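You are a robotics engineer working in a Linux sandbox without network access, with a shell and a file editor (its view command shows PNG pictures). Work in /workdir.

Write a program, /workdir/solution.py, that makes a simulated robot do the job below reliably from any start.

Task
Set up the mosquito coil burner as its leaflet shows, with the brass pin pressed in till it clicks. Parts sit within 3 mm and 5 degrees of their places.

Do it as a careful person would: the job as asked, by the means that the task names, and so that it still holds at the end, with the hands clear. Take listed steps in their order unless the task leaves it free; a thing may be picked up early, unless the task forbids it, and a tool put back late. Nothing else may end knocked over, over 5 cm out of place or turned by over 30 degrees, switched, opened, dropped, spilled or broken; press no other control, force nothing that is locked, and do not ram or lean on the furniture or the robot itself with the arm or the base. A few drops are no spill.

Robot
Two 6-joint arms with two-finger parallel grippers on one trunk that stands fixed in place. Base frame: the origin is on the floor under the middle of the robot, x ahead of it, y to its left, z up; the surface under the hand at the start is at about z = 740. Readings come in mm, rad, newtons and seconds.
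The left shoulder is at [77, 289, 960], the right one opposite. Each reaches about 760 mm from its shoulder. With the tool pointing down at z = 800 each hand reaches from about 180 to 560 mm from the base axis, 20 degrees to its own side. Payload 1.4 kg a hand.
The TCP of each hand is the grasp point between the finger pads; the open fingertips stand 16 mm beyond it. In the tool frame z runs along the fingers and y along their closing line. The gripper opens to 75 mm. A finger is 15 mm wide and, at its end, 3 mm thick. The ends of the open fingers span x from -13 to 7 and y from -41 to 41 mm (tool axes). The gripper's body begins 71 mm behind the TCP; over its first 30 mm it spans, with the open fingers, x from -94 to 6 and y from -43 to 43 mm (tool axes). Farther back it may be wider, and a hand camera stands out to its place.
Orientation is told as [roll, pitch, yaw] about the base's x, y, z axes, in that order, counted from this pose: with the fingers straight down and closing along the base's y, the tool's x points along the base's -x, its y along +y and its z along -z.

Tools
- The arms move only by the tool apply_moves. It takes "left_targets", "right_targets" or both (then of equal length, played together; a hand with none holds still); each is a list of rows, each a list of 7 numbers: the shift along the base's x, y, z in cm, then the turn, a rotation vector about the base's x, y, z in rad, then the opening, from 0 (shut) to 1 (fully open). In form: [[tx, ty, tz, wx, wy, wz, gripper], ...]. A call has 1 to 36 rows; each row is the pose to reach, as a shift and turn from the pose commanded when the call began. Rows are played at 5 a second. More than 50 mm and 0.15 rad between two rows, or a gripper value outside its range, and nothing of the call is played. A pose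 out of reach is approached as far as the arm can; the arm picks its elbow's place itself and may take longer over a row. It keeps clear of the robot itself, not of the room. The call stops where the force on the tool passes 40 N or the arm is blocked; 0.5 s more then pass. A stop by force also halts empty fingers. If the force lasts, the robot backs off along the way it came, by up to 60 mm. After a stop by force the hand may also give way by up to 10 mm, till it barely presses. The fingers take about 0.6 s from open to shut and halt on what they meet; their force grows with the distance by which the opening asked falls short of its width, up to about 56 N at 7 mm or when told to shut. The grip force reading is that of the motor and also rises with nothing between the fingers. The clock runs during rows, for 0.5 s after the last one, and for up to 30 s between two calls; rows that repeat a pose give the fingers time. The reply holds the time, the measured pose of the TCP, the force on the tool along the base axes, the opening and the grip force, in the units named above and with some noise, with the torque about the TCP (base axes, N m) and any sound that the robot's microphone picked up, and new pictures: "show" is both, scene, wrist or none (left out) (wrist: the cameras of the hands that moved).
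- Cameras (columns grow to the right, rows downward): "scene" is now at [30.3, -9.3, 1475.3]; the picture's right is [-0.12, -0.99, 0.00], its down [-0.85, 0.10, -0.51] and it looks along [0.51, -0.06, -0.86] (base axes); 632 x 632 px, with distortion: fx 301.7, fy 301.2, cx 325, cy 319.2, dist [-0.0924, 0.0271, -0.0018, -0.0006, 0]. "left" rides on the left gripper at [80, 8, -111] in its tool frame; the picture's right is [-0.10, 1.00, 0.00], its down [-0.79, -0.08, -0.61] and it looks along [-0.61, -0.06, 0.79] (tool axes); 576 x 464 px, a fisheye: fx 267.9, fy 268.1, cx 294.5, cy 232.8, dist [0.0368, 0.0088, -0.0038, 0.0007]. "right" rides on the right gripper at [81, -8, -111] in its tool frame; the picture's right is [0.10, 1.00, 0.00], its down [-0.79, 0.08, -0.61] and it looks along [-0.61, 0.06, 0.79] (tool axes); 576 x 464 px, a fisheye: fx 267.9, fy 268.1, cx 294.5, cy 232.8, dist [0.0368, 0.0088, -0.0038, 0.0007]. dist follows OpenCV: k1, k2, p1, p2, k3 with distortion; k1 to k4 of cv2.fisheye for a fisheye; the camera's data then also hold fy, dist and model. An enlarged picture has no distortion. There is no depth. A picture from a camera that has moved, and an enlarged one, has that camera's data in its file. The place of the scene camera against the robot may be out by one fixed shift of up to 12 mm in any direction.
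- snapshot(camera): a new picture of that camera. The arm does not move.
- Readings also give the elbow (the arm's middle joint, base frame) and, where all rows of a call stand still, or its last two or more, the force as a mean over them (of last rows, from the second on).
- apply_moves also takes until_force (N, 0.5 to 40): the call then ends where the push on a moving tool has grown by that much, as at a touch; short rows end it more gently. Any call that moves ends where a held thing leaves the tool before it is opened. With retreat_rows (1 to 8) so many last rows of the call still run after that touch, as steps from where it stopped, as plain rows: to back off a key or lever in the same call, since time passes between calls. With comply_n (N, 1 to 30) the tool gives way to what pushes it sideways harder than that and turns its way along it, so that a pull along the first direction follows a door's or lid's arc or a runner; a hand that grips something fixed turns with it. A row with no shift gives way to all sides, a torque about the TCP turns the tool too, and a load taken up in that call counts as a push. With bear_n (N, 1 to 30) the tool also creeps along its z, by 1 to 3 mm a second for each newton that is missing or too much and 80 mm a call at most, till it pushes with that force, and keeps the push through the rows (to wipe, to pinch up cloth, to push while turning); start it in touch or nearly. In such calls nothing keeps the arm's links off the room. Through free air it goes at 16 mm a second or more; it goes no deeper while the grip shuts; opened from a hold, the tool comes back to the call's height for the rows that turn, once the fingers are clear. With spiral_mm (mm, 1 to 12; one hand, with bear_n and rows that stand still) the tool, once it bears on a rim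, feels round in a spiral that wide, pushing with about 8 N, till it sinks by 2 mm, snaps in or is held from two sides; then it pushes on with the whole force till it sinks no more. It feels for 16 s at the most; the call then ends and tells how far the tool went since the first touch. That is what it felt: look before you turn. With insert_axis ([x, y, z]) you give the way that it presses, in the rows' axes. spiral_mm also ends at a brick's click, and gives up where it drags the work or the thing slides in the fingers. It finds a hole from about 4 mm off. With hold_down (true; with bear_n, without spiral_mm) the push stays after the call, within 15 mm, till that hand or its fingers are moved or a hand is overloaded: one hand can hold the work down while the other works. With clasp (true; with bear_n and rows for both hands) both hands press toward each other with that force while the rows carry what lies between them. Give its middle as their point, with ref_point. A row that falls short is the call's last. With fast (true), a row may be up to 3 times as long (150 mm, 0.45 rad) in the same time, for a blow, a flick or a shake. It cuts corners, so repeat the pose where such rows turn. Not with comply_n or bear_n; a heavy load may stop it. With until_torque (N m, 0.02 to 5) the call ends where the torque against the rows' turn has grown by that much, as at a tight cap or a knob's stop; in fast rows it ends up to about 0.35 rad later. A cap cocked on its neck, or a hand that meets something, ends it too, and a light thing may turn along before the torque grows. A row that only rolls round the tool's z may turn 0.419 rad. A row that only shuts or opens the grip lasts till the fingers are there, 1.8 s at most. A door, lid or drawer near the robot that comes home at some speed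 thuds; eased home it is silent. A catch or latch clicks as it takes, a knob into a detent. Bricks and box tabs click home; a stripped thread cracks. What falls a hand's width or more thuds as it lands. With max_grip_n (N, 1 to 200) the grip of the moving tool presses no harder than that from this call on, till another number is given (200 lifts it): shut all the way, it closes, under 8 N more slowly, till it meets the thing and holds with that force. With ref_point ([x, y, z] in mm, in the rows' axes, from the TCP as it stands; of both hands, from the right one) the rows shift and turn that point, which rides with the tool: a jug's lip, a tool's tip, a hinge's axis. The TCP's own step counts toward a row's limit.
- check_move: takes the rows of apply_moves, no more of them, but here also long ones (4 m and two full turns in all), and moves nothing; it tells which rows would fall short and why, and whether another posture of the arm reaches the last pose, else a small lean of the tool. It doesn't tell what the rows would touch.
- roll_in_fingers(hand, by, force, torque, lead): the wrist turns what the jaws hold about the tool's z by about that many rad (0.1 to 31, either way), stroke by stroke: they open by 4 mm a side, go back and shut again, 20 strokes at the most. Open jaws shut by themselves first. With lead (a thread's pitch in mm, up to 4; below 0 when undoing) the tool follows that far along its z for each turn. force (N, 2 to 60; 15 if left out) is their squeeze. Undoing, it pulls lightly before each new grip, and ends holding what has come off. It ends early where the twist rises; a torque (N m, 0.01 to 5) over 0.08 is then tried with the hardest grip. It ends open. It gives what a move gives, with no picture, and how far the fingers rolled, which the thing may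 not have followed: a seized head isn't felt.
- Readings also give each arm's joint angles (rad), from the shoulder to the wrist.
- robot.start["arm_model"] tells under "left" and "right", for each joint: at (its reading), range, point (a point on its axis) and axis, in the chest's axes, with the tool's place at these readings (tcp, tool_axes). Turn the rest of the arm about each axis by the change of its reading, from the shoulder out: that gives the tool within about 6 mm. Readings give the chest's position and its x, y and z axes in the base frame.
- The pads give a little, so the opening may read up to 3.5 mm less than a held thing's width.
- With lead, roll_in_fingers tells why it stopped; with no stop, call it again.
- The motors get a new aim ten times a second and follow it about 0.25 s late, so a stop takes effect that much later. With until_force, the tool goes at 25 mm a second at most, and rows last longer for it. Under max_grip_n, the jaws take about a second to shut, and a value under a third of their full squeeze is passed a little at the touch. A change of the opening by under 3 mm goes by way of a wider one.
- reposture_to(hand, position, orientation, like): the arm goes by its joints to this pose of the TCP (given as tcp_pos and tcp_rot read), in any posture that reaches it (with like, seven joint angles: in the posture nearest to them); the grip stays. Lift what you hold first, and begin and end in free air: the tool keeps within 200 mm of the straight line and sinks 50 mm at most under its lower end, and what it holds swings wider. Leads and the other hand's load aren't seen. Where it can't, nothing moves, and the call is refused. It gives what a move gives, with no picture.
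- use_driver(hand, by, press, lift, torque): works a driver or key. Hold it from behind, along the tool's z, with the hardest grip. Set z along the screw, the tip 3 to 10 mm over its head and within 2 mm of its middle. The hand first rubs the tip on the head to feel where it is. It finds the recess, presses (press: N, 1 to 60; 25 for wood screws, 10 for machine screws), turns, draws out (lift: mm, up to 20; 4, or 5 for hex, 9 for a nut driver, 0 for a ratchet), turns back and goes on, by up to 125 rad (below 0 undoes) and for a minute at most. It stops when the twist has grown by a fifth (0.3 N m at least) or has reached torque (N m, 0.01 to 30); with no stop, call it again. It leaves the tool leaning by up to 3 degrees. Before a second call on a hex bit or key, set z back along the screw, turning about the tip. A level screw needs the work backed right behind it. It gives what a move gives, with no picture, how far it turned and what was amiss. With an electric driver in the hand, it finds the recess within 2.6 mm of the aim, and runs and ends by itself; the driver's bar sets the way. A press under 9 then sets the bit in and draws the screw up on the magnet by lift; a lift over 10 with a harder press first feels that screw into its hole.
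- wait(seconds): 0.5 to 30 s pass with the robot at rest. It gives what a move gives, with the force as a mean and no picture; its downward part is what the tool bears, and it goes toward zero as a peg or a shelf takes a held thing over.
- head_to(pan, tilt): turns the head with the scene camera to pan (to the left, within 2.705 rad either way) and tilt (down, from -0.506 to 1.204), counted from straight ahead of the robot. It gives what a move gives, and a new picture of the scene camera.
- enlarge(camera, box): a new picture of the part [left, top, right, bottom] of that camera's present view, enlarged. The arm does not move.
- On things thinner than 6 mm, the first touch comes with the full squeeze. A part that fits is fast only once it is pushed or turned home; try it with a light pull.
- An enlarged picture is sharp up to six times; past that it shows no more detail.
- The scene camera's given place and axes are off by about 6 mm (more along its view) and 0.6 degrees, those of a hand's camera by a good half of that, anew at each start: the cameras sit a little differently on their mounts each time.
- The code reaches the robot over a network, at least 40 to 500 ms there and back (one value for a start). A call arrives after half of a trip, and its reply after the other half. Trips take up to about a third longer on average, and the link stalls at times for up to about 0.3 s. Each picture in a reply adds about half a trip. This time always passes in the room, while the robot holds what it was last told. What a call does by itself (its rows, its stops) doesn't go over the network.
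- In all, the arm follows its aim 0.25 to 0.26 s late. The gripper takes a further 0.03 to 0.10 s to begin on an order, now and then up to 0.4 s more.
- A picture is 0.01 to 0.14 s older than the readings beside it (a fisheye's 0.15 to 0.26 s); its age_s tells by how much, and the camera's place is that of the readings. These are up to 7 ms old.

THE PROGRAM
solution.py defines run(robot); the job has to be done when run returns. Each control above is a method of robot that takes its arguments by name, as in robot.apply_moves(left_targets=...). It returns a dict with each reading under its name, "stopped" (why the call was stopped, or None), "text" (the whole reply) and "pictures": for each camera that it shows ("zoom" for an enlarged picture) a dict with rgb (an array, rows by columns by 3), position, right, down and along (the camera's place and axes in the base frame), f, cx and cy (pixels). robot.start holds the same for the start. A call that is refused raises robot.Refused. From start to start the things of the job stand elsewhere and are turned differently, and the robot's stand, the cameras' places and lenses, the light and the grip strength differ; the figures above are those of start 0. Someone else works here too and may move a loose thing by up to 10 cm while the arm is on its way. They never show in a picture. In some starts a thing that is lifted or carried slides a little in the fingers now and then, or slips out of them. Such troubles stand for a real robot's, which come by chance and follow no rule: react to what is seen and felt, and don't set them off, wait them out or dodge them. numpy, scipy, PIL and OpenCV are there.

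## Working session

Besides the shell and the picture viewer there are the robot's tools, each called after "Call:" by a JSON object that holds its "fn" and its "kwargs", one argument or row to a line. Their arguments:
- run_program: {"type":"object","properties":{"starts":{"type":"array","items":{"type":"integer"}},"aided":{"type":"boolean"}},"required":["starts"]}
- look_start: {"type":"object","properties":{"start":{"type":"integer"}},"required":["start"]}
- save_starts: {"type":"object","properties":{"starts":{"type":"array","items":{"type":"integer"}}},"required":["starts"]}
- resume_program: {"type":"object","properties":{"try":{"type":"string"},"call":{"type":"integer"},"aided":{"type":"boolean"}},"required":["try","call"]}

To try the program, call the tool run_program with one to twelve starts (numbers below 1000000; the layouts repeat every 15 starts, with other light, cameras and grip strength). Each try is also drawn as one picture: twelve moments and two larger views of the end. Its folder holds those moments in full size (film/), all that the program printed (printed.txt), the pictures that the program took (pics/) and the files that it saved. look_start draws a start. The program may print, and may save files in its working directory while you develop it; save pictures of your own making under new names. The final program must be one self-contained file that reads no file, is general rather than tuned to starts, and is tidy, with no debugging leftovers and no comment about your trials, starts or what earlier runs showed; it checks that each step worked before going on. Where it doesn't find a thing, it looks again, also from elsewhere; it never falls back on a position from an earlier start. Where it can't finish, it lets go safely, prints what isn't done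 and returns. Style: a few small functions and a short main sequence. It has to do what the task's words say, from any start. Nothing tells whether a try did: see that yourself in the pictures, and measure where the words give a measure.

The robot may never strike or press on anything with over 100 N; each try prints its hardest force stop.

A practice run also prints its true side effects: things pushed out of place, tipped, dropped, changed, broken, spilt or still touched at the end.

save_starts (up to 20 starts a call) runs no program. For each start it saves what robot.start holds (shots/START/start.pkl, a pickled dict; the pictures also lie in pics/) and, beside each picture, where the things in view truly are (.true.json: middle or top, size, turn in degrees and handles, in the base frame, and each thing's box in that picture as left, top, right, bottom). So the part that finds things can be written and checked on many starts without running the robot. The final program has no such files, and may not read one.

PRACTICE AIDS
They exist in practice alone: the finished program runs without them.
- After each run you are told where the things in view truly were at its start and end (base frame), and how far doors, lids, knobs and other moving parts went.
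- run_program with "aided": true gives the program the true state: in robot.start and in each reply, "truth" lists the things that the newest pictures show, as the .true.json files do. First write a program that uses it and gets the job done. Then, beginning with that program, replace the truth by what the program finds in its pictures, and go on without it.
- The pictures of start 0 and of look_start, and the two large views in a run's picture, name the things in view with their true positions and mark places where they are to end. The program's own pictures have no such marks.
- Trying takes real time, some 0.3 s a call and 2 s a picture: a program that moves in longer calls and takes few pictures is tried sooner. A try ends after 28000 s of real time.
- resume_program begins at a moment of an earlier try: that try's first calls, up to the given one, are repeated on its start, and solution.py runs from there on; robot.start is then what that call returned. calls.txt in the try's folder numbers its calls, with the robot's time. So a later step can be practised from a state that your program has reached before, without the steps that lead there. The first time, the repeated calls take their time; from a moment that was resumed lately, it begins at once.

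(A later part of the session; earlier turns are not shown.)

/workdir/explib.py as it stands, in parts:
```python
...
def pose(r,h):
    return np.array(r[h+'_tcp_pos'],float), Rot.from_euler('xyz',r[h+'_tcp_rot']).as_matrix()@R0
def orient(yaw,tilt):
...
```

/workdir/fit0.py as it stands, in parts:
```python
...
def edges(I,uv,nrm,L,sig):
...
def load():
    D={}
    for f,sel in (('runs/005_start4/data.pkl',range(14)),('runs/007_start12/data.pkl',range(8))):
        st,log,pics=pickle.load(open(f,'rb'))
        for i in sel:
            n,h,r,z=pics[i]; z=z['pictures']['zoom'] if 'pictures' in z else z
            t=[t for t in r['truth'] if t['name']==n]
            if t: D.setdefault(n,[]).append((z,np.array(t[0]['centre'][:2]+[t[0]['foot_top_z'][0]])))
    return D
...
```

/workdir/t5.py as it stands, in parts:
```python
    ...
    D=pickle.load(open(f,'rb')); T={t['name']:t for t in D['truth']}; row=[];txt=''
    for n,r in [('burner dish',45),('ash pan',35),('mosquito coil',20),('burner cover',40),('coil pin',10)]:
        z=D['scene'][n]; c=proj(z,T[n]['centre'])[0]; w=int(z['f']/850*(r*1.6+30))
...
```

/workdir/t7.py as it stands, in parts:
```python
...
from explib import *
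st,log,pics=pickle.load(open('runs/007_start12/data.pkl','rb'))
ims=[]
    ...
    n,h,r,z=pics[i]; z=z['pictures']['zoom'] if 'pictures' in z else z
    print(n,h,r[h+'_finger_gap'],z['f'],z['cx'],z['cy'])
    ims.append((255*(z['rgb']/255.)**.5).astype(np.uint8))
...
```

View /workdir/tmp/a.png

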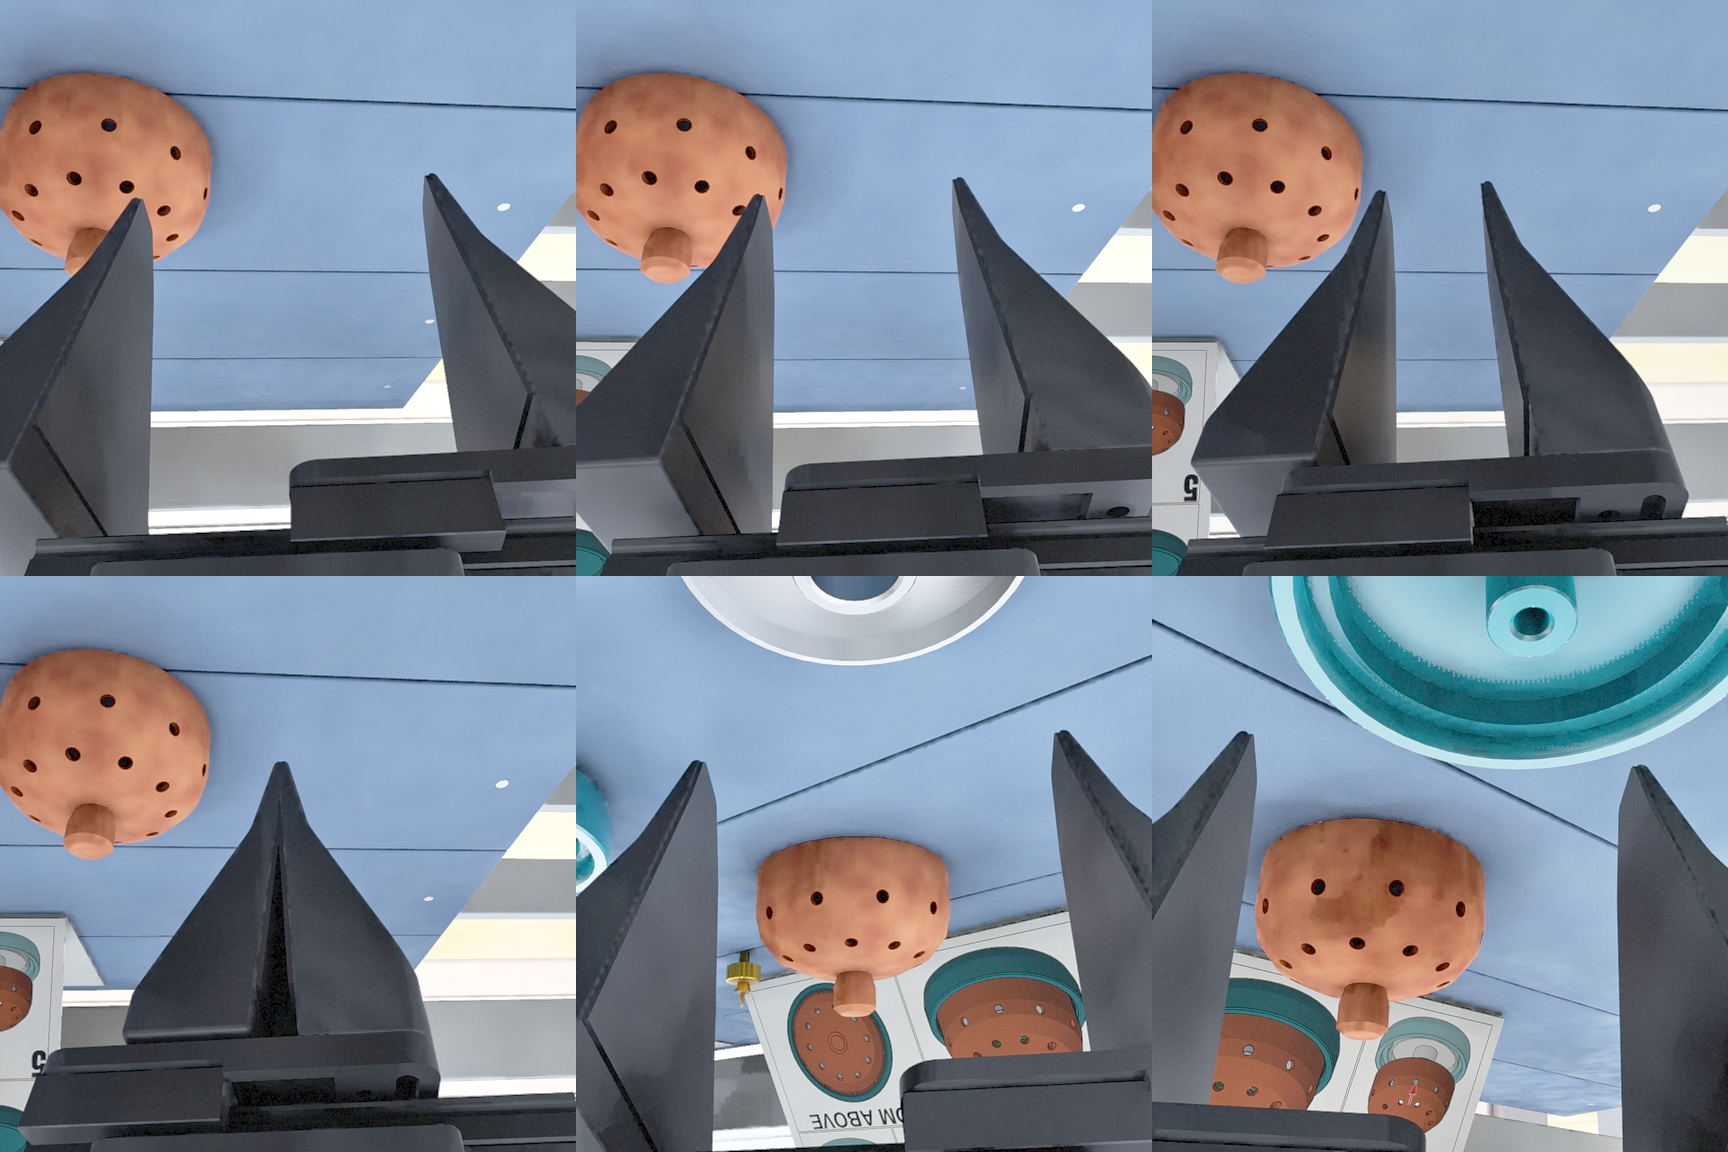

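```bash
mkdir -p /workdir/src; cd /workdir; cat > src/a_shapes.py <<'E'
"""Set up the mosquito coil burner: ash pan, brass pin, coil and cover go onto the dish in turn.

The head camera tells roughly where the parts lie. The hand's camera then fits each part's
outline, and the hand is steered by what it sees. Lengths are in mm, poses are 4 x 4 matrices.
"""
from itertools import product

import cv2
import numpy as np
from scipy.spatial.transform import Rotation

TABLE = 740.0
X, Y, UP = np.eye(3)
FINGERS_DOWN = np.diag([-1.0, 1.0, -1.0])
FULL_GAP = 75.0
inv, norm = np.linalg.inv, np.linalg.norm


class Trouble(Exception):
    """A step did not go as it should."""


# ---------------------------------------------------------------- geometry

def frame(place=(0, 0, 0), axes=np.eye(3)):
    pose = np.eye(4)
    pose[:3, :3], pose[:3, 3] = axes, place
    return pose


def turn(vector):
    return cv2.Rodrigues(np.asarray(vector, float))[0]


def turn_of(axes):
    return Rotation.from_matrix(axes).as_rotvec()


def swing(start, end):
    """The least turn that takes one direction into another."""
    axis = np.cross(start, end)
    return turn(axis / (norm(axis) + 1e-12) * np.arctan2(norm(axis), start @ end))


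def carry(pose, points):
    return np.asarray(points) @ pose[:3, :3].T + pose[:3, 3]


def raised(pose, height):
    return frame(UP * height) @ pose


def lean(pose):
    """Degrees between a pose's z axis and the vertical."""
    return np.degrees(np.arccos(np.clip(pose[2, 2], -1, 1)))


def heading(direction):
    return np.arctan2(direction[1], direction[0])


def polar(radius, angle, height):
    return np.stack(np.broadcast_arrays(radius * np.cos(angle), radius * np.sin(angle), height), -1)


def along(line, spacing=1.5):
    """Evenly spaced points on a polyline, and the line's direction at each."""
    line = np.asarray(line, float)
    run = np.r_[0, np.cumsum(norm(np.diff(line, axis=0), axis=1))]
    count = max(1, round(run[-1] / spacing))
    marks = (np.arange(count) + 0.5) * run[-1] / count
    here, ahead = (np.stack([np.interp(marks + d, run, c) for c in line.T], 1) for d in (0, 0.01))
    return here, (ahead - here) * 100


def sampled(lines, spacing):
    return (np.vstack(column) for column in zip(*(along(line, spacing) for line in lines)))


# ---------------------------------------------------------------- shapes

class Part:
    """A round part, given by the (radius, height) corners of its section.

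    `rings` are the corners that show as circles, `seat` is the height of its foot in the finished
    burner, `entry` how far above that it begins to engage, `hold` the height at which it is gripped,
    `width` its width there and `colour` its ranges of hue (degrees) and saturation.
    """

    def __init__(self, name, section, rings, colour, seat=0, entry=0, hold=0, width=0, squeeze=0):
        self.name, self.section, self.rings, self.colour = name, np.array(section, float), rings, colour
        self.seat, self.entry, self.hold, self.width, self.squeeze = seat, entry, hold, width, squeeze
        self.radius, self.height = self.section.max(0)
        self.middle = UP * self.height / 2
        self.size = np.hypot(self.radius, self.height / 2)
        solid = np.zeros((900, 700), np.uint8)
        cv2.fillPoly(solid, [np.round(self.section * 10 + [0, 10]).astype(np.int32)], 1)
        self.solid = cv2.erode(solid, np.ones((3, 3), np.uint8)) > 0

    def contains(self, points):
        row = np.clip(points[..., 2] * 10 + 10.5, 0, 899).astype(int)
        return self.solid[row, np.minimum(np.hypot(points[..., 0], points[..., 1]) * 10 + 0.5, 699).astype(int)]

    def lines(self, eye):
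        """Its circles, and the contours of its flanks as seen from `eye`."""
        lines = [polar(r, np.linspace(0, 2 * np.pi, 121), z) for r, z in self.section[self.rings]]
        for (r0, z0), (r1, z1) in zip(self.section, self.section[1:]):
            cosine = (r0 + (eye[2] - z0) * (r1 - r0) / (z1 - z0)) / norm(eye[:2]) if z1 > z0 + 2 else 1
            if abs(cosine) < 1:
                lines += [polar(np.array([r0, r1]), heading(eye) + side * np.arccos(cosine), np.array([z0, z1]))
                          for side in (-1, 1)]
        return lines


class Coil(Part):
    """A flat spiral band whose outer end lies along x."""

    def lines(self, eye):
        outer, inner = np.linspace(-5.2 * np.pi, 0, 240), np.linspace(0, -4.3 * np.pi, 200)
        face = self.height if eye[2] > 0 else 0
        rim = 28.8 + outer * 7.5 / (2 * np.pi)
        return [np.vstack([polar(rim, outer, face), polar(24.3 + inner * 7.5 / (2 * np.pi), inner, face)]),
                polar(rim[-92:], outer[-92:], self.height - face)]

    def contains(self, points):
        rim = 28.6 - np.mod(-np.arctan2(points[..., 1], points[..., 0]), 2 * np.pi) * 7.5 / (2 * np.pi)
        return (np.hypot(points[..., 0], points[..., 1]) < rim) & (abs(points[..., 2] - 2.5) < 2.4)


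class Fingers:
    """Both fingers at a given gap, in the tool's frame."""
    OUTLINE = np.array([(-39, 1.0, -25), (-22, 0.3, 0), (-10, 0, 15.5), (1.5, 0, 16), (1.5, 2.3, 16),
                        (3, 6.5, -2), (6, 20, -28)])
    middle, size = np.zeros(3), 60.0

    def __init__(self, gap):
        self.gap = gap

    def lines(self, eye):
        return [(self.OUTLINE + Y * self.gap / 2) * [1, side, 1] for side in (-1, 1)]

    def contains(self, points):
        x, y, z = points[..., 0], abs(points[..., 1]) - self.gap / 2, points[..., 2]
        return ((z < 17) & (z > -70) & (x < 4.5 - 0.11 * z) & (x > 0.7 * z - 24) & (y > -0.6)
                & (y < np.maximum(7.5 - 0.25 * z, 6.5 - 0.55 * z)))


DISH = Part("dish", [(0, 0), (57, 0), (59.5, 5), (61.7, 12), (63, 20), (62, 29), (61, 30), (56, 30), (55.5, 22.3),
                     (49, 22.3), (49, 12.5), (10.7, 12.5), (10.7, 33), (4.3, 33), (4.3, 18), (0, 18)],
            [5, 6, 7, 9, 11, 12, 13], (170, 203, 0.45, 1))
PAN = Part("ash pan", [(11.5, 0), (46.5, 0), (47, 12), (44.6, 12), (44.6, 3), (15.9, 3), (15.9, 20), (12.5, 20),
                       (11.5, 19)],
           [1, 2, 3, 5, 6, 7], (0, 360, 0, 0.25), seat=12.5, entry=20.5, hold=13.5, width=31.8, squeeze=25)
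PIN = Part("pin", [(0, 0), (3, 0), (3.8, 0.8), (3.8, 12.3), (12.9, 12.3), (12.9, 23.2), (11.9, 23.95), (3.8, 23.95),
                   (6.55, 32), (1.5, 32), (1.5, 38.7), (0.46, 43), (0, 43)],
           [2, 4, 5, 7, 8], (22, 62, 0.6, 1), seat=20.7, entry=12.3, hold=21.5, width=25.8, squeeze=40)
COIL = Coil("coil", [(2.75, 0), (28.8, 0), (28.8, 5), (2.75, 5)],
            [], (100, 165, 0.22, 1), seat=52.7, entry=11, hold=2.5, width=50.5, squeeze=6)
COVER = Part("cover", [(52, 0), (55, 0), (55.3, 16), (54.9, 30), (50.4, 42), (39.3, 52), (22.9, 58), (10.2, 59),
                       (11.6, 76.8), (8.1, 80), (0, 80), (0, 56), (36, 50), (52, 30)],
             [1, 2, 3, 4, 5, 7, 8], (3, 26, 0.5, 1), seat=22.3, entry=7.7, hold=70, width=22.5, squeeze=30)
STEPS = (PAN, PIN, COIL, COVER)
E
cat > src/b_vision.py <<'E'


# ---------------------------------------------------------------- seeing

def camera_pose(picture):
    axes = np.column_stack([picture[key] for key in ("right", "down", "along")])
    return frame(picture["position"], turn(turn_of(axes)))


class View:
    """An enlarged picture, the pose of its camera, and the (shape, pose) pairs that may hide things in it."""

    def __init__(self, picture, camera, screens=()):
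        self.camera, self.eye, self.screens = camera, camera[:3, 3], list(screens)
        self.focal, self.centre = picture["f"], np.array([picture["cx"], picture["cy"]])
        self.image = cv2.GaussianBlur(picture["rgb"].astype(np.float32), (0, 0), 0.9)

    def project(self, points):
        local = carry(inv(self.camera), points)
        return local[..., :2] / local[..., 2:] * self.focal + self.centre

    def ray(self, pixel):
        return self.camera[:3, :3] @ np.r_[(pixel - self.centre) / self.focal, 1]

    def outline(self, shape, pose, spacing):
        """The visible edge points of a shape, with their directions, in its own frame."""
        points, directions = sampled(shape.lines(carry(inv(pose), self.eye)), spacing)
        pixels = self.project(carry(pose, points))
        seen = ((pixels > 4) & (pixels < len(self.image) - 5)).all(1)
        for screen, place in self.screens + [(shape, pose)] * isinstance(shape, Part):
            start = carry(inv(place) @ pose, points[seen])
            sight = carry(inv(place), self.eye) - start
            steps = np.cumsum(np.linspace(0.4, 2, 110))[:, None, None]
            seen[seen] = ~screen.contains(start + steps * sight / norm(sight, axis=1)[:, None]).any(0)
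        return points[seen], directions[seen]

    def trace(self, pose, points, directions):
        """Pixels of edge points and the edges' normals there."""
        pixels = self.project(carry(pose, points))
        tangents = self.project(carry(pose, points + 0.01 * directions)) - pixels
        return pixels, tangents[:, ::-1] * [1, -1] / (norm(tangents, axis=1)[:, None] + 1e-12)

    def nearest_edges(self, pixels, normals, spread):
        """How far along each normal the likeliest edge lies, and its weight."""
        offsets = np.arange(-3 * spread - 2, 3 * spread + 2.1, 0.5)
        grid = pixels[:, None] + normals[:, None] * offsets[:, None]
        strips = [(grid + side * normals[:, None, ::-1] * [1, -1]).astype(np.float32) for side in (-2, 0, 2)]
        shade = sum(cv2.remap(self.image, s, None, cv2.INTER_CUBIC, borderMode=cv2.BORDER_REPLICATE) for s in strips) / 3
        slope = norm(shade[:, 2:] - shade[:, :-2], axis=2) / (shade.mean((1, 2))[:, None] + 30)
        before, here, after = slope[:, :-2], slope[:, 1:-1], slope[:, 2:]
        place = offsets[2:-2] + 0.25 * (before - after) / np.minimum(before - 2 * here + after, -1e-9)
        weight = ((here >= before) & (here > after)) * here ** 2 / (here ** 2 + 0.05 ** 2)
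        weight = weight * np.exp(-0.5 * (place / spread) ** 2)
        return place[np.arange(len(place)), weight.argmax(1)] * (weight.max(1) > 0), weight.max(1)

    def search(self, shape, guesses, reach):
        """Slide each guess up to `reach` mm across the picture; the three that meet the most edges."""
        scale = self.focal / norm(carry(guesses[0], shape.middle) - self.eye)
        step = max(2, round(scale * shape.size / 55))
        span = int(min(reach * scale, 300) / step) + 1
        small = cv2.GaussianBlur(np.log(self.image + 25), (0, 0), 0.8 * step)[::step, ::step]
        gx, gy = cv2.Sobel(small, -1, 1, 0) / 8, cv2.Sobel(small, -1, 0, 1) / 8
        slopes = np.array([norm(gx * np.cos(a) + gy * np.sin(a), axis=2) for a in np.arange(12) * np.pi / 12])
        slopes = np.maximum(slopes - np.roll(slopes, 6, 0), 0)
        maps = np.pad(slopes / (slopes + 0.04), ((0, 0), (span, span), (span, span)))
        found = []
        for pose in guesses:
            pixels, normals = self.trace(pose, *self.outline(shape, pose, shape.size / 10))
            kinds = np.round(heading(normals.T) * 12 / np.pi).astype(int) % 12
            votes = np.zeros((2 * span + 1, 2 * span + 1))
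            for (u, v), kind in zip(np.round(pixels / step).astype(int), kinds):
                votes += maps[kind, v:v + 2 * span + 1, u:u + 2 * span + 1]
            shift = (np.array(np.unravel_index(votes.argmax(), votes.shape))[::-1] - span) * step
            middle = carry(pose, shape.middle)
            slide = swing(middle - self.eye, self.ray(self.project(middle) + shift))
            moved = frame(self.eye + slide @ (middle - self.eye) - middle) @ pose
            found.append((votes.max() / (len(pixels) + 10), moved))
        return [pose for _, pose in sorted(found, key=lambda item: -item[0])[:3]]

    def refine(self, shape, guess, slack):
        """Fit a pose to the edges. `slack` says how far it may shift (mm) and turn (rad) from the guess.

        Returns the pose and the share of its outline that is borne out.
        """
        pose, stiffness = guess, np.diag(1 / np.square(slack))
        for spreads in ((6, 5, 4, 4), (3, 3, 2.5, 2), (2, 1.5, 1.5, 1.5, 1.5)):
            points, directions = self.outline(shape, pose, shape.size / 35)
            if len(points) < 30:
                return guess, 0.0
            for spread in spreads:
                pixels, normals = self.trace(pose, points, directions)
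                miss, weight = self.nearest_edges(pixels, normals, spread)
                world, middle = carry(pose, points), carry(pose, shape.middle)
                pull = np.stack([((self.project(world + 0.01 * axis) - pixels) * normals).sum(1) * 100
                                 for axis in np.eye(3)], 1)
                rows = np.hstack([pull, np.cross(world - middle, pull)])
                drift = np.r_[middle - carry(guess, shape.middle), turn_of(pose[:3, :3] @ guess[:3, :3].T)]
                step = np.linalg.solve(rows.T * weight @ rows / 9 + stiffness,
                                       rows.T * weight @ miss / 9 - stiffness @ drift)
                pose = frame(middle + step[:3], turn(step[3:])) @ frame(-middle) @ pose
        return pose, weight.mean()

    def find(self, shape, guesses, reach, slack):
        return max((self.refine(shape, pose, slack) for pose in self.search(shape, guesses, reach)),
                   key=lambda fit: fit[1])


def variants(part, pose, eye, depths=(0.9, 0.95, 1, 1.05, 1.1), tips=(-0.06, 0, 0.06)):
    """A pose brought nearer to and farther from the eye, and tipped toward and away from it."""
    middle = carry(pose, part.middle)
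    across = np.cross(middle - eye, UP)
    return [frame(eye + (middle - eye) * depth, turn(across / norm(across) * tip)) @ frame(-middle) @ pose
            for depth, tip in product(depths, tips)]
E
cat > dev.py <<'E'
import glob,os
import numpy as np, cv2
def source(): return ''.join(open(f).read() for f in sorted(glob.glob('/workdir/src/*.py')))
exec(compile(source(),'core','exec'))
def overlay(v,items,k=1,size=None,text=''):
    im=np.clip(v.image,0,255).astype(np.uint8); im=(255*(im/255.)**.75).astype(np.uint8)
    if k!=1: im=cv2.resize(im,None,fx=k,fy=k,interpolation=cv2.INTER_CUBIC)
    for shape,pose in items:
        P,D=v.outline(shape,pose,shape.size/25)
        if len(P)==0: continue
        uv,n=v.trace(pose,P,D); d,w=v.nearest_edges(uv,n,1.5)
        for u,g in zip(uv,w>.3): cv2.circle(im,tuple((((u+.5)*k-.5)*16).round().astype(int)),14,(255,0,255) if g else (255,255,0),-1,cv2.LINE_AA,4)
    if size: im=cv2.resize(im,(size,size),interpolation=cv2.INTER_AREA)
    cv2.putText(im,text,(4,16),0,.5,(0,0,0),3);cv2.putText(im,text,(4,16),0,.5,(255,255,255),1)
    return im
def sheet(ims,cols,fn):
    from PIL import Image
    ims=list(ims)
    while len(ims)%cols: ims.append(ims[0]*0)
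    Image.fromarray(np.vstack([np.hstack(ims[i:i+cols]) for i in range(0,len(ims),cols)])).save(fn)
NAMES={'burner dish':DISH,'ash pan':PAN,'coil pin':PIN,'mosquito coil':COIL,'burner cover':COVER}
def tool(r,h): return frame(r[h+'_tcp_pos'],Rotation.from_euler('xyz',r[h+'_tcp_rot']).as_matrix()@FINGERS_DOWN)
E
cat > t8.py <<'E'
from dev import *
import pickle,time
np.set_printoptions(precision=2,suppress=True,linewidth=160)
V=[]
for f in sorted(glob.glob('runs/008_start*/data.pkl')):
    D=pickle.load(open(f,'rb'))
    for h,r,z in D['fingers']: V.append((h,View(z,inv(tool(r,h))@camera_pose(z)),Fingers(r[h+'_finger_gap']-0*75)))
print(len(V))
sl=np.r_[4,4,4,[.005]*3]
for it in range(4):
    fits=[v.find(F,variants(F,frame(),v.eye,(.97,1,1.03),(0,)),8,sl) if it==0 else v.refine(F,fits[i][0],sl) for i,(h,v,F) in enumerate(V)]
    m=np.mean([p[:3,3] for p,s in fits],0); print(it,m,np.std([p[:3,3] for p,s in fits],0),np.mean([s for p,s in fits]))
    # shape update
    free=[(0,1),(1,1),(2,1),(3,0),(4,1),(5,1),(5,2),(6,1)]
    O=Fingers.OUTLINE.astype(float)+m*[1,0,1]; fits=[(frame(-m)@p,s) for p,s in fits]; Fingers.OUTLINE=O
    for sp in (5,4,3,2,1.5):
        A=[];B=[]
        for (h,v,F),(p,s) in zip(V,fits):
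            Fingers.OUTLINE=O
            def pts(O):
                P=[];T=[]
                for side in(-1,1):
                    L=(O+Y*F.gap/2)*[1,side,1]
                    for a,b,n in zip(L,L[1:],(16,12,8,3,12,16)):
                        t=(np.arange(n)+.5)/n;P.append(a+(b-a)*t[:,None]);T.append(np.tile((b-a)/norm(b-a),(n,1)))
                return np.vstack(P),np.vstack(T)
            uv,n=v.trace(p,*pts(O)); d,w=v.nearest_edges(uv,n,sp); w=w*((uv>4)&(uv<570)).all(1)
            J=[]
            for i,j in free:
                O2=O.copy();O2[i,j]+=.01;J.append(((v.trace(p,*pts(O2))[0]-uv)*n).sum(1)*100)
            A.append(np.array(J).T*np.sqrt(w)[:,None]);B.append(d*np.sqrt(w))
        A=np.vstack(A);B=np.concatenate(B);s=np.linalg.solve(A.T@A+np.eye(len(free))*20,A.T@B)
        O=O.copy()
        for (i,j),x in zip(free,s):O[i,j]+=x
    Fingers.OUTLINE=O
print(O)
for (h,v,F),(p,s) in zip(V,fits): print(h,p[:3,3],np.degrees(turn_of(p[:3,:3])),round(s,2))
sheet([overlay(v,[(F,p)],size=500) for (h,v,F),(p,s) in list(zip(V,fits))[:6]],3,'tmp/a.png')
E
time python3 t8.py
```

```text
24
0 [ 1.64  0.47 -0.22] [3.38 2.25 3.05] 0.5786717309502446
1 [ 0.55  0.45 -0.07] [3.37 2.29 2.96] 0.6829231673748217
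2 [0.53 0.46 0.01] [3.08 2.3  3.3 ] 0.7577036695633419
3 [ 0.21  0.46 -0.5 ] [2.93 2.3  3.31] 0.7688497558888008
[[-36.08   0.04 -25.78]
 [-19.08  -0.15  -0.78]
 [ -7.08  -0.09  14.72]
 [  7.36   0.    15.22]
 [  4.42   4.46  15.22]
 [  5.92   7.46  -9.77]
 [  8.92  13.1  -28.78]]
left [ 4.91 -0.83 -3.61] [-0.01  0.06  0.13] 0.79
right [-1.13  0.41  7.05] [-0.17 -0.    0.11] 0.79
left [0.68 2.27 1.63] [-0.11  0.05  0.13] 0.8
right [-1.04 -1.13  4.57] [ 0.06  0.08 -0.07] 0.53
left [ 2.23  1.29 -4.2 ] [ 0.29  0.09 -0.24] 0.78
right [-4.67  2.34  0.71] [-0.38  0.1   0.28] 0.74
left [2.14 1.1  2.6 ] [ 0.06  0.02 -0.02] 0.78
right [-2.77  0.58 -2.  ] [-0.09 -0.01  0.08] 0.78
left [ 1.92  2.54 -2.85] [ 0.07 -0.04 -0.04] 0.82
right [-3.7   1.77  5.34] [-0.46  0.03  0.35] 0.73
left [ 6.72  2.35 -2.82] [-0.06  0.19  0.16] 0.82
right [-0.85 -0.93 -2.32] [-0.03  0.08 -0.03] 0.81
left [-2.07  2.32  5.02] [-0.13 -0.06  0.06] 0.81
right [ 4.58 -1.13 -6.22] [-0.11  0.21  0.01] 0.82
left [-2.74 -2.03 -2.17] [ 0.12  0.02 -0.06] 0.72
right [-0.34 -4.87 -1.72] [ 0.1   0.1  -0.12] 0.82
left [-0.27  1.88  0.76] [ 0.02 -0.04  0.06] 0.84
right [ 1.67 -0.91 -2.08] [-0.   -0.04 -0.05] 0.79
left [-5.41 -4.48  1.87] [ 0.22  0.12 -0.1 ] 0.52
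right [-1.23  3.16  0.88] [-0.06  0.11 -0.07] 0.76
left [ 1.59  2.19 -3.57] [-0.25  0.02  0.37] 0.85
right [ 0.9  -2.35  0.84] [ 0.12  0.15 -0.16] 0.79
left [-2.27 -2.12  1.78] [ 0.1  -0.02  0.  ] 0.75
right [ 1.15 -3.39  0.52] [-0.18  0.09  0.12] 0.81
real	0m4.226s
user	0m4.056s
sys	0m0.347s
```

View /workdir/tmp/a.png

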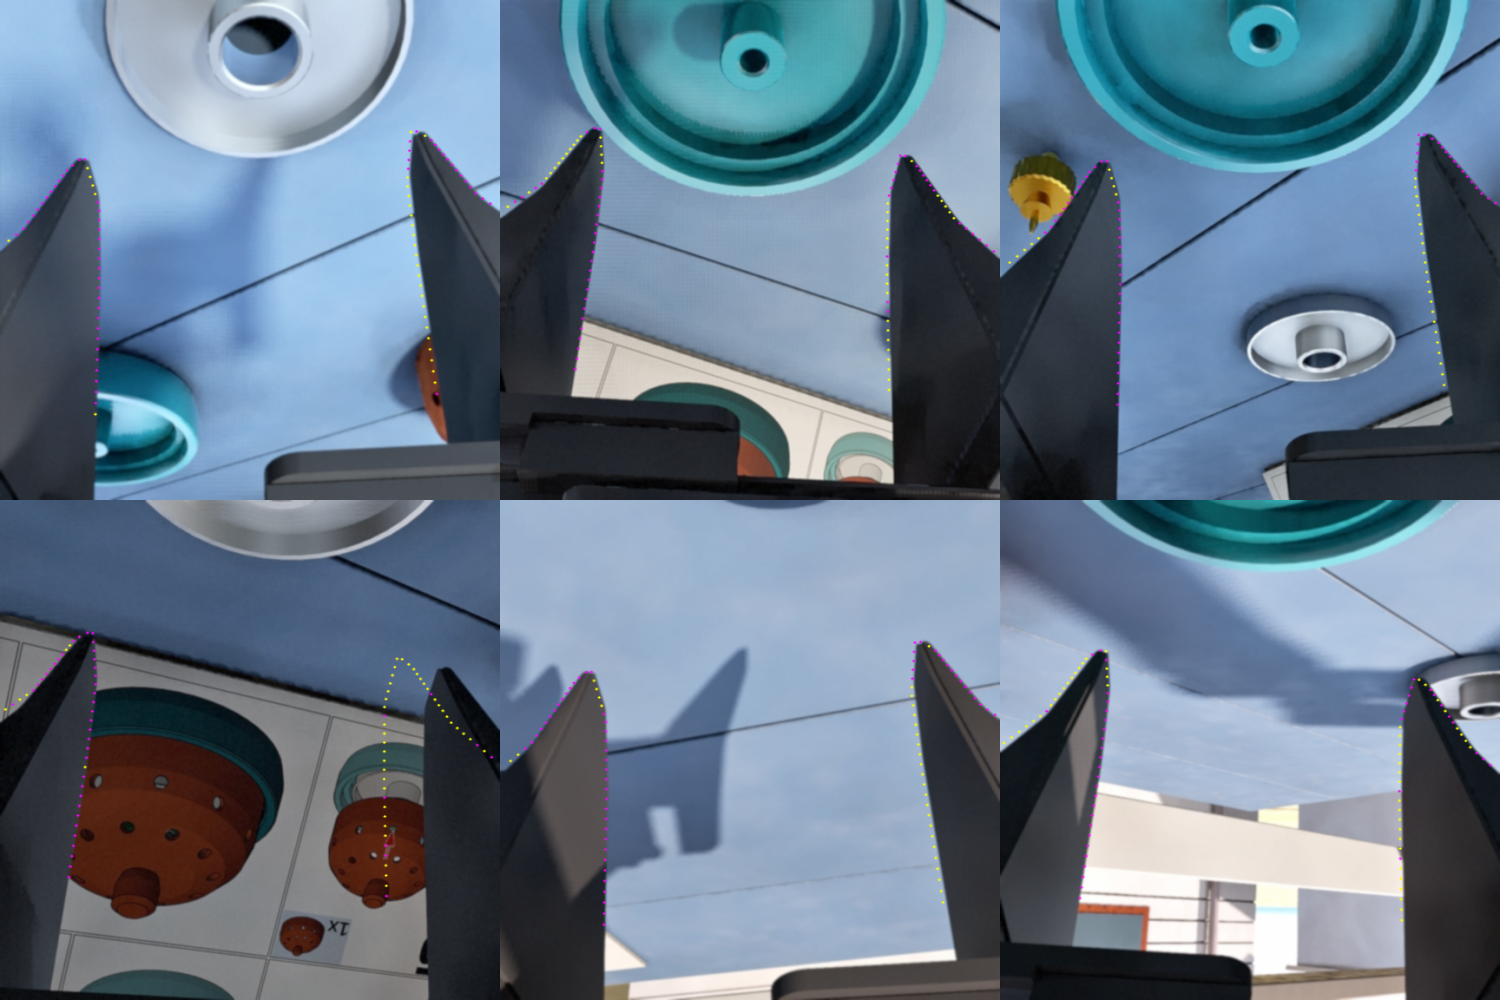

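```bash
cd /workdir; cat > t8.py <<'E'
from dev import *
import pickle,time
np.set_printoptions(precision=2,suppress=True,linewidth=160)
V=[]
for f in sorted(glob.glob('runs/008_start*/data.pkl')):
    D=pickle.load(open(f,'rb'))
    for h,r,z in D['fingers']: V.append((len(V),View(z,inv(tool(r,h))@camera_pose(z)),Fingers(75)))
st,log,pics=pickle.load(open('runs/007_start12/data.pkl','rb'))
for i,g in zip(range(8,11),(75,50,25)):
    n,h,r,z=pics[i]; z=z['pictures']['zoom'] if 'pictures' in z else z
    V.append((24,View(z,inv(tool(r,h))@camera_pose(z)),Fingers(g)))
O0=np.array([(-36,0.3,-25),(-19,0,-1),(-7,0,15),(4.5,0,16),(4.5,2.3,16),(6,5.5,-2),(9,17,-25)],float)
Fingers.OUTLINE=O=O0.copy()
sl=np.r_[6,6,6,[.005]*3]
def pts(O,F):
    P=[];T=[]
    for side in(-1,1):
        L=(O+Y*F.gap/2)*[1,side,1]
        for a,b,n in zip(L,L[1:],(16,12,10,4,12,16)):
            t=(np.arange(n)+.5)/n;P.append(a+(b-a)*t[:,None]);T.append(np.tile((b-a)/norm(b-a),(n,1)))
    return np.vstack(P),np.vstack(T)
for rnd in range(3):
  Fingers.OUTLINE=O
  poses=[v.find(F,variants(F,frame(),v.eye,np.arange(.91,1.1,.015),(0,)),10,sl)[0] for k,v,F in V[:25]]
  for sp in (6,5,4,4,3,3,2,2,1.5,1.5,1,1):
    A=[];B=[];N=25*6+O.size
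    for k,v,F in V:
        p=poses[k];P,T=pts(O,F)
        uv,n=v.trace(p,P,T); d,w=v.nearest_edges(uv,n,sp); w=w*((uv>4)&(uv<570)).all(1)
        J=np.zeros((len(P),N)); W=carry(p,P)
        pull=np.stack([((v.project(W+.01*a)-uv)*n).sum(1)*100 for a in np.eye(3)],1)
        J[:,6*k:6*k+3]=pull;J[:,6*k+3:6*k+6]=np.cross(W-v.eye,pull)
        for i in range(O.size):
            O2=O.copy();O2.flat[i]+=.01;J[:,150+i]=((v.trace(p,*pts(O2,F))[0]-uv)*n).sum(1)*100
        A.append(J*np.sqrt(w)[:,None]);B.append(d*np.sqrt(w))
    A=np.vstack(A);B=np.concatenate(B)
    eyes=[V[k][1].eye for k in range(25)]
    x=np.r_[np.concatenate([np.r_[carry(p,e)-e,turn_of(p[:3,:3])] for p,e in zip(poses,eyes)]),(O-O0).ravel()]
    so=np.full(O.shape,3.);so[2:4,1]=.1
    S=1/np.r_[np.tile([3,3,3,.004,.004,.004],25),so.ravel()]**2
    s=np.linalg.solve(A.T@A+np.diag(S),A.T@B-S*x)
    poses=[frame(e+s[6*k:6*k+3],turn(s[6*k+3:6*k+6]))@frame(-e)@p for k,(p,e) in enumerate(zip(poses,eyes))]
    O=O+s[150:].reshape(O.shape)
  print(O,np.sqrt((B**2).mean()))
Fingers.OUTLINE=O
for (k,v,F) in V: p=poses[k];print(k,p[:3,3],np.degrees(turn_of(p[:3,:3])),round(v.refine(F,p,sl*.01)[1],2))
print(np.mean([p[:3,3] for p in poses],0),np.std([p[:3,3] for p in poses],0))
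sheet([overlay(v,[(F,poses[k])]) for (k,v,F) in V[:4]+V[-2:]],3,'tmp/a.png')
E
time python3 t8.py
```

```text
[[-38.82   1.58 -22.33]
 [-17.55   0.1    0.95]
 [ -4.75   0.03  14.64]
 [  5.59   0.03  14.73]
 [  6.19   2.73  15.12]
 [  5.92   7.17  -8.54]
 [ 13.56   7.42 -22.78]] 0.2698905255888845
[[-38.68   1.54 -22.5 ]
 [-17.32   0.09   1.14]
 [ -4.6    0.07  15.04]
 [  5.79   0.08  15.14]
 [  6.54   2.68  15.27]
 [  6.45   7.6  -11.9 ]
 [  6.58  13.47 -26.45]] 0.17224068732658504
[[-38.68   1.54 -22.5 ]
 [-17.31   0.09   1.15]
 [ -4.6    0.07  15.04]
 [  5.79   0.08  15.14]
 [  6.54   2.68  15.27]
 [  6.45   7.6  -11.9 ]
 [  6.58  13.47 -26.45]] 0.17351738328048996
0 [ 4.47 -0.36 -2.7 ] [-0.18 -0.03  0.31] 0.97
1 [-1.51  0.91  8.11] [0.06 0.02 0.05] 0.99
2 [0.29 2.67 2.64] [-0.33 -0.04  0.08] 0.99
3 [  7.22   2.92 -11.05] [-0.15 -0.02  0.1 ] 0.96
4 [ 2.06  1.67 -3.64] [ 0.01  0.04 -0.31] 0.97
5 [-4.84  2.77  1.51] [-0.21 -0.    0.11] 0.97
6 [1.74 1.58 3.7 ] [-0.1  -0.03  0.12] 0.98
7 [-3.14  1.01 -0.87] [ 0.09  0.01 -0.07] 0.97
8 [ 1.63  3.01 -2.08] [-0.03 -0.02  0.04] 0.98
9 [-3.99  2.17  6.3 ] [-0.31  0.1   0.14] 0.97
10 [ 6.42  2.78 -2.1 ] [-0.2   0.08  0.14] 0.98
11 [-1.13 -0.48 -1.4 ] [ 0.1  -0.19 -0.11] 0.99
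12 [-2.53  2.76  6.26] [-0.3  -0.09  0.08] 0.99
13 [ 4.06 -0.67 -5.19] [ 0.02 -0.02 -0.1 ] 0.98
14 [-3.15 -1.61 -1.24] [-0.09 -0.17  0.03] 0.94
15 [-0.7  -4.39 -0.87] [ 0.19  0.05 -0.12] 0.96
16 [-0.75  2.33  1.9 ] [-0.07 -0.05  0.11] 0.97
17 [ 1.2  -0.38 -0.99] [ 0.3  -0.04 -0.04] 0.98
18 [  1.91   0.68 -11.02] [-0.01 -0.01  0.05] 0.94
19 [-1.6   3.71  1.77] [ 0.29  0.16 -0.04] 0.98
20 [ 1.14  2.66 -2.78] [-0.32 -0.05  0.46] 0.99
21 [ 0.52 -1.88  1.84] [ 0.27  0.13 -0.23] 0.98
22 [-2.66 -1.64  2.84] [-0.14  0.21  0.2 ] 0.94
23 [ 0.69 -2.87  1.29] [ 0.01 -0.03  0.14] 0.95
24 [-4.35 -1.65 -0.2 ] [-0.13  0.01  0.14] 0.98
24 [-4.35 -1.65 -0.2 ] [-0.13  0.01  0.14] 0.99
24 [-4.35 -1.65 -0.2 ] [-0.13  0.01  0.14] 0.97
[ 0.12  0.71 -0.32] [3.13 2.13 4.47]
real	0m10.165s
user	0m13.864s
sys	0m0.252s
```

```bash
cd /workdir; python3 - <<'E'
import re
s=open('src/a_shapes.py').read()
a=s.index("    OUTLINE = np.array"); b=s.index("    middle, size = np.zeros(3)")
s=s[:a]+"""    OUTLINE = np.array([(-38.7, 1.5, -21.6), (-17.3, 0.1, 2), (-4.6, 0, 15.9), (5.8, 0, 16), (6.5, 2.7, 16.1),
                        (6.5, 7.6, -11), (6.6, 13.5, -25.5)])
"""+s[b:]
a=s.index("        return ((z < 17)"); b=s.index("DISH = Part")
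s=s[:a]+"""        return ((z < 17) & (z > -70) & (x < 7.5) & (x > 0.91 * z - 20.5) & (y > -0.5)
                & (y < np.maximum(6.5 - 0.18 * z, 4 - 0.42 * z)))


"""+s[b:]
open('src/a_shapes.py','w').write(s)
E
cat > t9.py <<'E'
from dev import *
import pickle,time,sys
np.set_printoptions(precision=1,suppress=True,linewidth=160)
ims={};res={}
rng=np.random.default_rng(0)
for f in sorted(glob.glob('runs/008_start*/data.pkl')):
    D=pickle.load(open(f,'rb')); M={}
    for h,r,z in D['fingers']:
        v=View(z,inv(tool(r,h))@camera_pose(z));F=Fingers(75)
        p,s=v.find(F,variants(F,frame(),v.eye,np.arange(.88,1.13,.015),(0,)),12,np.r_[6,6,6,[.004]*3]); M[h]=inv(p)@v.camera
    for n,h,r,z,T in D['hand']:
        part=NAMES[n]; t=tool(r,h); v=View(z,t@M[h],[(Fingers(75),t)])
        true=frame(T['centre'][:2]+[T['foot_top_z'][0]],turn(UP*np.radians(T['yaw']-90+rng.normal()*4)))
        t0=time.time()
        p,s=v.find(part,variants(part,true,v.eye),45,np.r_[20,20,20,.08,.08,.3])
        print(f[9:16],n,h,p[:3,3]-true[:3,3],np.degrees(p[:2,2]),round(np.degrees(heading(p[:3,0]))-T['yaw']),round(s,2),round(time.time()-t0,2))
        ims.setdefault(n,[]).append((s,overlay(v,[(part,p)],size=480,text=f'{f[9:16]} {s:.2f}')))
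for n,l in ims.items():
    l.sort(key=lambda x:x[0]); sheet([x[1] for x in l[:5]+l[-1:]],3,f'tmp/{n.split()[-1]}.png')
E
time python3 t9.py | sort -k2,3 -s
```

```text
start0/ ash pan left [-2.  5. -0.] [ 3.4 -0.2] -81 0.67 0.3
start0/ ash pan left [-0.1  4.8 -1.3] [ 2.2 -0.6] -88 0.74 0.28
start1/ ash pan right [-2.9  0.7 -2.3] [ 2.4 -2.3] -88 0.75 0.28
start1/ ash pan right [-1.7 -1.1 -2.4] [ 2.2 -2.3] -87 0.75 0.27
start10 ash pan left [ 0.1 -1.4 -0.4] [0.5 0.6] -87 0.82 0.25
start10 ash pan left [-0.3  1.5 -0.6] [0.6 0.3] -85 0.79 0.26
start13 ash pan left [ 7.5 -5.   4.2] [-4.3  1. ] 279 0.83 0.27
start13 ash pan left [ 4.7 -4.7  3.5] [-4.3  0.9] 276 0.82 0.28
start14 ash pan left [-0.2  1.4 -0.6] [ 0.6 -0.4] -81 0.8 0.28
start14 ash pan left [-0.2  1.  -0.9] [ 0.5 -0.5] -82 0.82 0.29
start2/ ash pan left [ 2.7 -3.3  0.7] [-1.2 -0.8] -85 0.77 0.29
start2/ ash pan left [ 1.5 -4.1  0.4] [-1.2 -0.8] -92 0.8 0.3
start3/ ash pan left [ 3.4 -5.1  2.4] [-1.1 -0.2] -89 0.82 0.27
start3/ ash pan left [ 2.5 -5.5  1.9] [-1.1 -0.1] -92 0.82 0.28
start5/ ash pan left [ 0.1  1.9 -3.1] [ 0.9 -3. ] -88 0.79 0.29
start5/ ash pan left [ 0.5  0.  -3.1] [ 0.8 -3. ] -85 0.8 0.27
start6/ ash pan left [ 0.4  0.4 -1.2] [0.3 0.5] -88 0.76 0.28
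start6/ ash pan left [ 0.3  0.9 -1.5] [0.2 0.5] 270 0.77 0.28
start7/ ash pan left [ 1.   8.  -7.8] [2.9 0.6] -85 0.47 0.3
start7/ ash pan left [ 3.6  6.4 -8.7] [ 3.1 -0.7] -93 0.72 0.31
start8/ ash pan left [ 2.8 -2.5  1.7] [-1.3  0.7] 274 0.76 0.28
start8/ ash pan left [ 1.4 -1.6  1.2] [-1.4  0.7] 274 0.79 0.3
start9/ ash pan left [-13.2   8.2  -9.8] [2.3 1.1] -87 0.5 0.29
start9/ ash pan left [ -7.5   7.4 -11.2] [4.6 0. ] -89 0.57 0.27
start0/ burner cover left [ 2.   8.1 -5.2] [ 1.8 -1.7] -86 0.48 0.26
start0/ burner cover left [ 2.5  7.6 -5.5] [ 1.8 -1.7] -86 0.48 0.24
start1/ burner cover left [ 0.9  3.  -2.1] [ 1.1 -0.3] -98 0.54 0.25
start1/ burner cover left [ 1.5  2.8 -1.9] [ 1.  -0.4] -90 0.54 0.25
start10 burner cover right [ 1.8 -2.9 -3. ] [0.5 2. ] 271 0.54 0.27
start10 burner cover right [ 0.9 -0.3 -3.5] [0.7 2.1] 267 0.53 0.25
start13 burner cover left [ 18.9 -16.4  16.8] [-2.7  1.2] -93 0.24 0.25
start13 burner cover left [  8.7 -10.8  20. ] [-4. -0.] -89 0.49 0.26
start14 burner cover left [ 3.  -0.9  0.3] [ 0.7 -1.6] -87 0.5 0.2
start14 burner cover left [ 3.  -1.   0.4] [ 0.4 -1.5] -89 0.48 0.22
start2/ burner cover left [ 3.9 -1.5  0.4] [-0.8 -0.6] -95 0.5 0.28
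start2/ burner cover left [ 3.1 -2.4  2.3] [-1.3 -0.6] -91 0.52 0.28
start3/ burner cover right [21.6 29.1 19.4] [-6.3 -2.1] -83 0.53 0.25
start3/ burner cover right [12.5 25.2 18.2] [-5.  -0.3] -104 0.49 0.26
start5/ burner cover left [ 4.1  1.6 -2.7] [-1.1 -1.9] -85 0.47 0.24
start5/ burner cover left [ 1.3  1.  -0.1] [-1.  -2.3] -99 0.56 0.25
start6/ burner cover right [ 8.1 12.3 10.3] [-2.  -1.9] -93 0.53 0.26
start6/ burner cover right [ 6.3 10.9 10.1] [-1.4 -1.4] -83 0.53 0.29
start7/ burner cover left [-7.9 -2.2 -2.9] [-1.3  1.3] -95 0.43 0.29
start7/ burner cover left [-5.3 -1.3 -4.3] [-4.6 -1.1] -91 0.44 0.29
start8/ burner cover left [7.3 1.3 3.3] [-1.8 -0.5] -101 0.54 0.27
start8/ burner cover left [6.2 3.  2.7] [-1.6 -0.5] -97 0.54 0.27
start9/ burner cover left [-13.9  -2.9  -4.5] [-3.2 -0.2] 264 0.44 0.28
start9/ burner cover left [-7.6 -2.9 -8.2] [5.9 1.4] 272 0.54 0.3
start0/ burner dish right [3.2 2.6 3.6] [-2.1  0.3] -93 0.84 0.3
start0/ burner dish right [-0.5  2.9  3.4] [-2.   0.4] -84 0.85 0.28
start1/ burner dish left [-2.2  2.7  1.6] [1. 0.] 261 0.88 0.31
start1/ burner dish left [-1.6  2.5  1.1] [ 1.  -0.1] 267 0.88 0.3
start10 burner dish right [ 1.2 -4.  -1.4] [-0.1  1.9] 272 0.83 0.33
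start10 burner dish right [ 0.6 -2.6 -1.8] [0.  1.9] 277 0.84 0.31
start13 burner dish left [ 10.6 -28.   -2.1] [-4.   3.2] -87 0.55 0.33
start13 burner dish left [  3.8 -23.5   0. ] [1.4 0.1] -87 0.46 0.3
start14 burner dish left [ 0.8 -0.2  1.9] [-0.2 -0.4] -97 0.88 0.33
start14 burner dish left [ 3.6 -4.7  0.3] [-0.4  0.6] -83 0.68 0.33
start2/ burner dish right [4.5 0.7 3.2] [-1.9  1. ] -83 0.86 0.33
start2/ burner dish right [3.4 1.4 2.5] [-1.9  1.1] -84 0.84 0.3
start3/ burner dish right [ 5.7 23.4  9.8] [-2.2 -1.2] -98 0.58 0.32
start3/ burner dish right [ 0.9 21.4 12.2] [-2.3 -2.5] -103 0.51 0.31
start5/ burner dish right [-4.8  3.4  1.6] [ 1.  -1.8] -82 0.88 0.3
start5/ burner dish right [-4.6  2.2  0.8] [ 1.1 -1.8] -92 0.88 0.29
start6/ burner dish left [-2.  -1.9  1.7] [0.5 1.2] -90 0.85 0.31
start6/ burner dish left [-8.1 -3.  -0. ] [0.6 1.1] -86 0.84 0.26
start7/ burner dish left [ 0.1 10.5 -8.8] [ 0.3 -2.1] -83 0.56 0.36
start7/ burner dish left [-4.4 10.7 -2.9] [1.  0.4] -81 0.53 0.33
start8/ burner dish left [-0.4 -6.5  6.1] [-1.5  1.2] -88 0.88 0.33
start8/ burner dish left [-0.9 -5.   5.1] [-1.4  1.1] -87 0.86 0.3
start9/ burner dish left [-9.5 14.9 -6.7] [ 3.8 -1.9] 277 0.61 0.36
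start9/ burner dish left [-5.6  5.5 -9.9] [4.  0.1] 274 0.66 0.36
start0/ coil pin right [4.7 4.7 2. ] [-1.7  1. ] -82 0.84 0.21
start0/ coil pin right [2.8 4.9 2. ] [-2.1  0.8] -85 0.87 0.17
start1/ coil pin right [-4.9  0.8 -2.8] [ 3.3 -1.3] -95 0.72 0.17
start1/ coil pin right [-3.6 -0.6 -1.7] [ 3.1 -1.3] -89 0.73 0.18
start10 coil pin right [ 0.2 -5.6 -3.7] [1.2 2.7] -81 0.77 0.17
start10 coil pin right [-0.3 -3.6 -3. ] [1.2 2.7] -93 0.79 0.18
start13 coil pin right [ 3.3  1.7 -1.3] [-0.7  1.2] 262 0.76 0.18
start13 coil pin right [ 1.8  2.8 -0.6] [-0.7  1.1] 272 0.79 0.18
start14 coil pin right [4.3 1.1 3.3] [-1.9  1.6] -83 0.86 0.22
start14 coil pin right [2.  1.4 3.8] [-2.   1.5] -81 0.88 0.19
start2/ coil pin left [ 2.4 -5.6 -0.4] [-1.1 -0.9] -100 0.79 0.19
start2/ coil pin left [ 1.1 -6.4 -0. ] [-1.  -0.9] -93 0.77 0.18
start3/ coil pin right [16.3  9.4 18. ] [-6.3 -0.2] -98 0.85 0.17
start3/ coil pin right [11.7  9.  16.8] [-7.  -0.5] -87 0.84 0.18
start5/ coil pin right [-2.5  4.2 -0.9] [ 1.5 -1.4] 269 0.81 0.15
start5/ coil pin right [-2.9  2.1 -0.4] [ 1.5 -1.4] 277 0.83 0.17
start6/ coil pin right [4.9 4.2 2.2] [-2.1  0.7] -97 0.81 0.17
start6/ coil pin right [2.1 4.3 2.4] [-2.   0.8] -85 0.82 0.17
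start7/ coil pin left [-4.   3.5 -4.6] [4. 0.] 269 0.76 0.2
start7/ coil pin left [-2.5  3.3 -4. ] [ 4.2 -0.1] 274 0.78 0.21
start8/ coil pin left [ 3.6 -6.1  1.8] [-0.7  1.1] -90 0.81 0.18
start8/ coil pin left [ 1.8 -5.3  2.2] [-0.5  1. ] -100 0.81 0.19
start9/ coil pin left [ -4.9   7.9 -18.5] [ 7.  -1.5] -85 0.81 0.23
start9/ coil pin left [  3.8   5.7 -13.6] [ 5.7 -0.9] -93 0.86 0.19
start0/ mosquito coil right [ 3.3 -2.   0.6] [-1.7  1.9] -87 0.9 0.32
start0/ mosquito coil right [ 2.2 -0.7  0.4] [-1.8  1.9] -87 0.9 0.3
start1/ mosquito coil right [-1.1  2.1 -4.2] [ 1.5 -2.4] 270 0.89 0.28
start1/ mosquito coil right [-0.8 -0.  -3.7] [ 1.3 -2.5] -83 0.89 0.3
start10 mosquito coil right [-0.6 -2.8 -2.3] [1.4 2.6] 271 0.86 0.34
start10 mosquito coil right [-0.4 -1.4 -2.3] [1.4 2.5] 271 0.86 0.29
start13 mosquito coil right [1.7 4.5 1.2] [-1.  -0.2] -89 0.87 0.35
start13 mosquito coil right [0.3 4.3 1.4] [-1.  -0.3] -84 0.87 0.31
start14 mosquito coil right [4.2 4.4 3. ] [-2.4  1.2] -87 0.91 0.35
start14 mosquito coil right [1.8 5.5 2.7] [-2.4  1.1] -87 0.9 0.31
start2/ mosquito coil right [ 4.3 -2.7  0.3] [-1.5  3. ] -87 0.87 0.34
start2/ mosquito coil right [ 3.5 -0.4 -0.2] [-1.5  3.1] 270 0.87 0.29
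start3/ mosquito coil right [12.5  0.6  7. ] [-7.1  1. ] -89 0.89 0.29
start3/ mosquito coil right [7.1 1.3 7.1] [-7.1  0.9] -77 0.89 0.3
start5/ mosquito coil right [ 0.   0.9 -0.8] [ 0.2 -1.5] 272 0.9 0.33
start5/ mosquito coil right [-0.9  0.  -0.3] [ 0.1 -1.6] 279 0.9 0.28
start6/ mosquito coil right [ 0.5 10.1  6.8] [-2.5 -1.2] -88 0.9 0.35
start6/ mosquito coil right [-2.   9.5  6.1] [-2.4 -1.3] -86 0.9 0.3
start7/ mosquito coil right [1.7 5.2 1.1] [-1.3  0. ] -91 0.88 0.32
start7/ mosquito coil right [0.3 5.4 1.1] [-1.2 -0.1] -91 0.88 0.32
start8/ mosquito coil right [ 0.   2.5 -1.4] [-0.1  0. ] 267 0.84 0.31
start8/ mosquito coil right [-0.5  2.7 -0.8] [-0. -0.] 273 0.85 0.32
start9/ mosquito coil right [2.7 2.5 0.4] [-0.9  0.2] 273 0.89 0.39
start9/ mosquito coil right [1.4 2.2 0.6] [-0.9  0.1] -82 0.9 0.34
real	0m39.545s
user	0m39.431s
sys	0m0.268s
```

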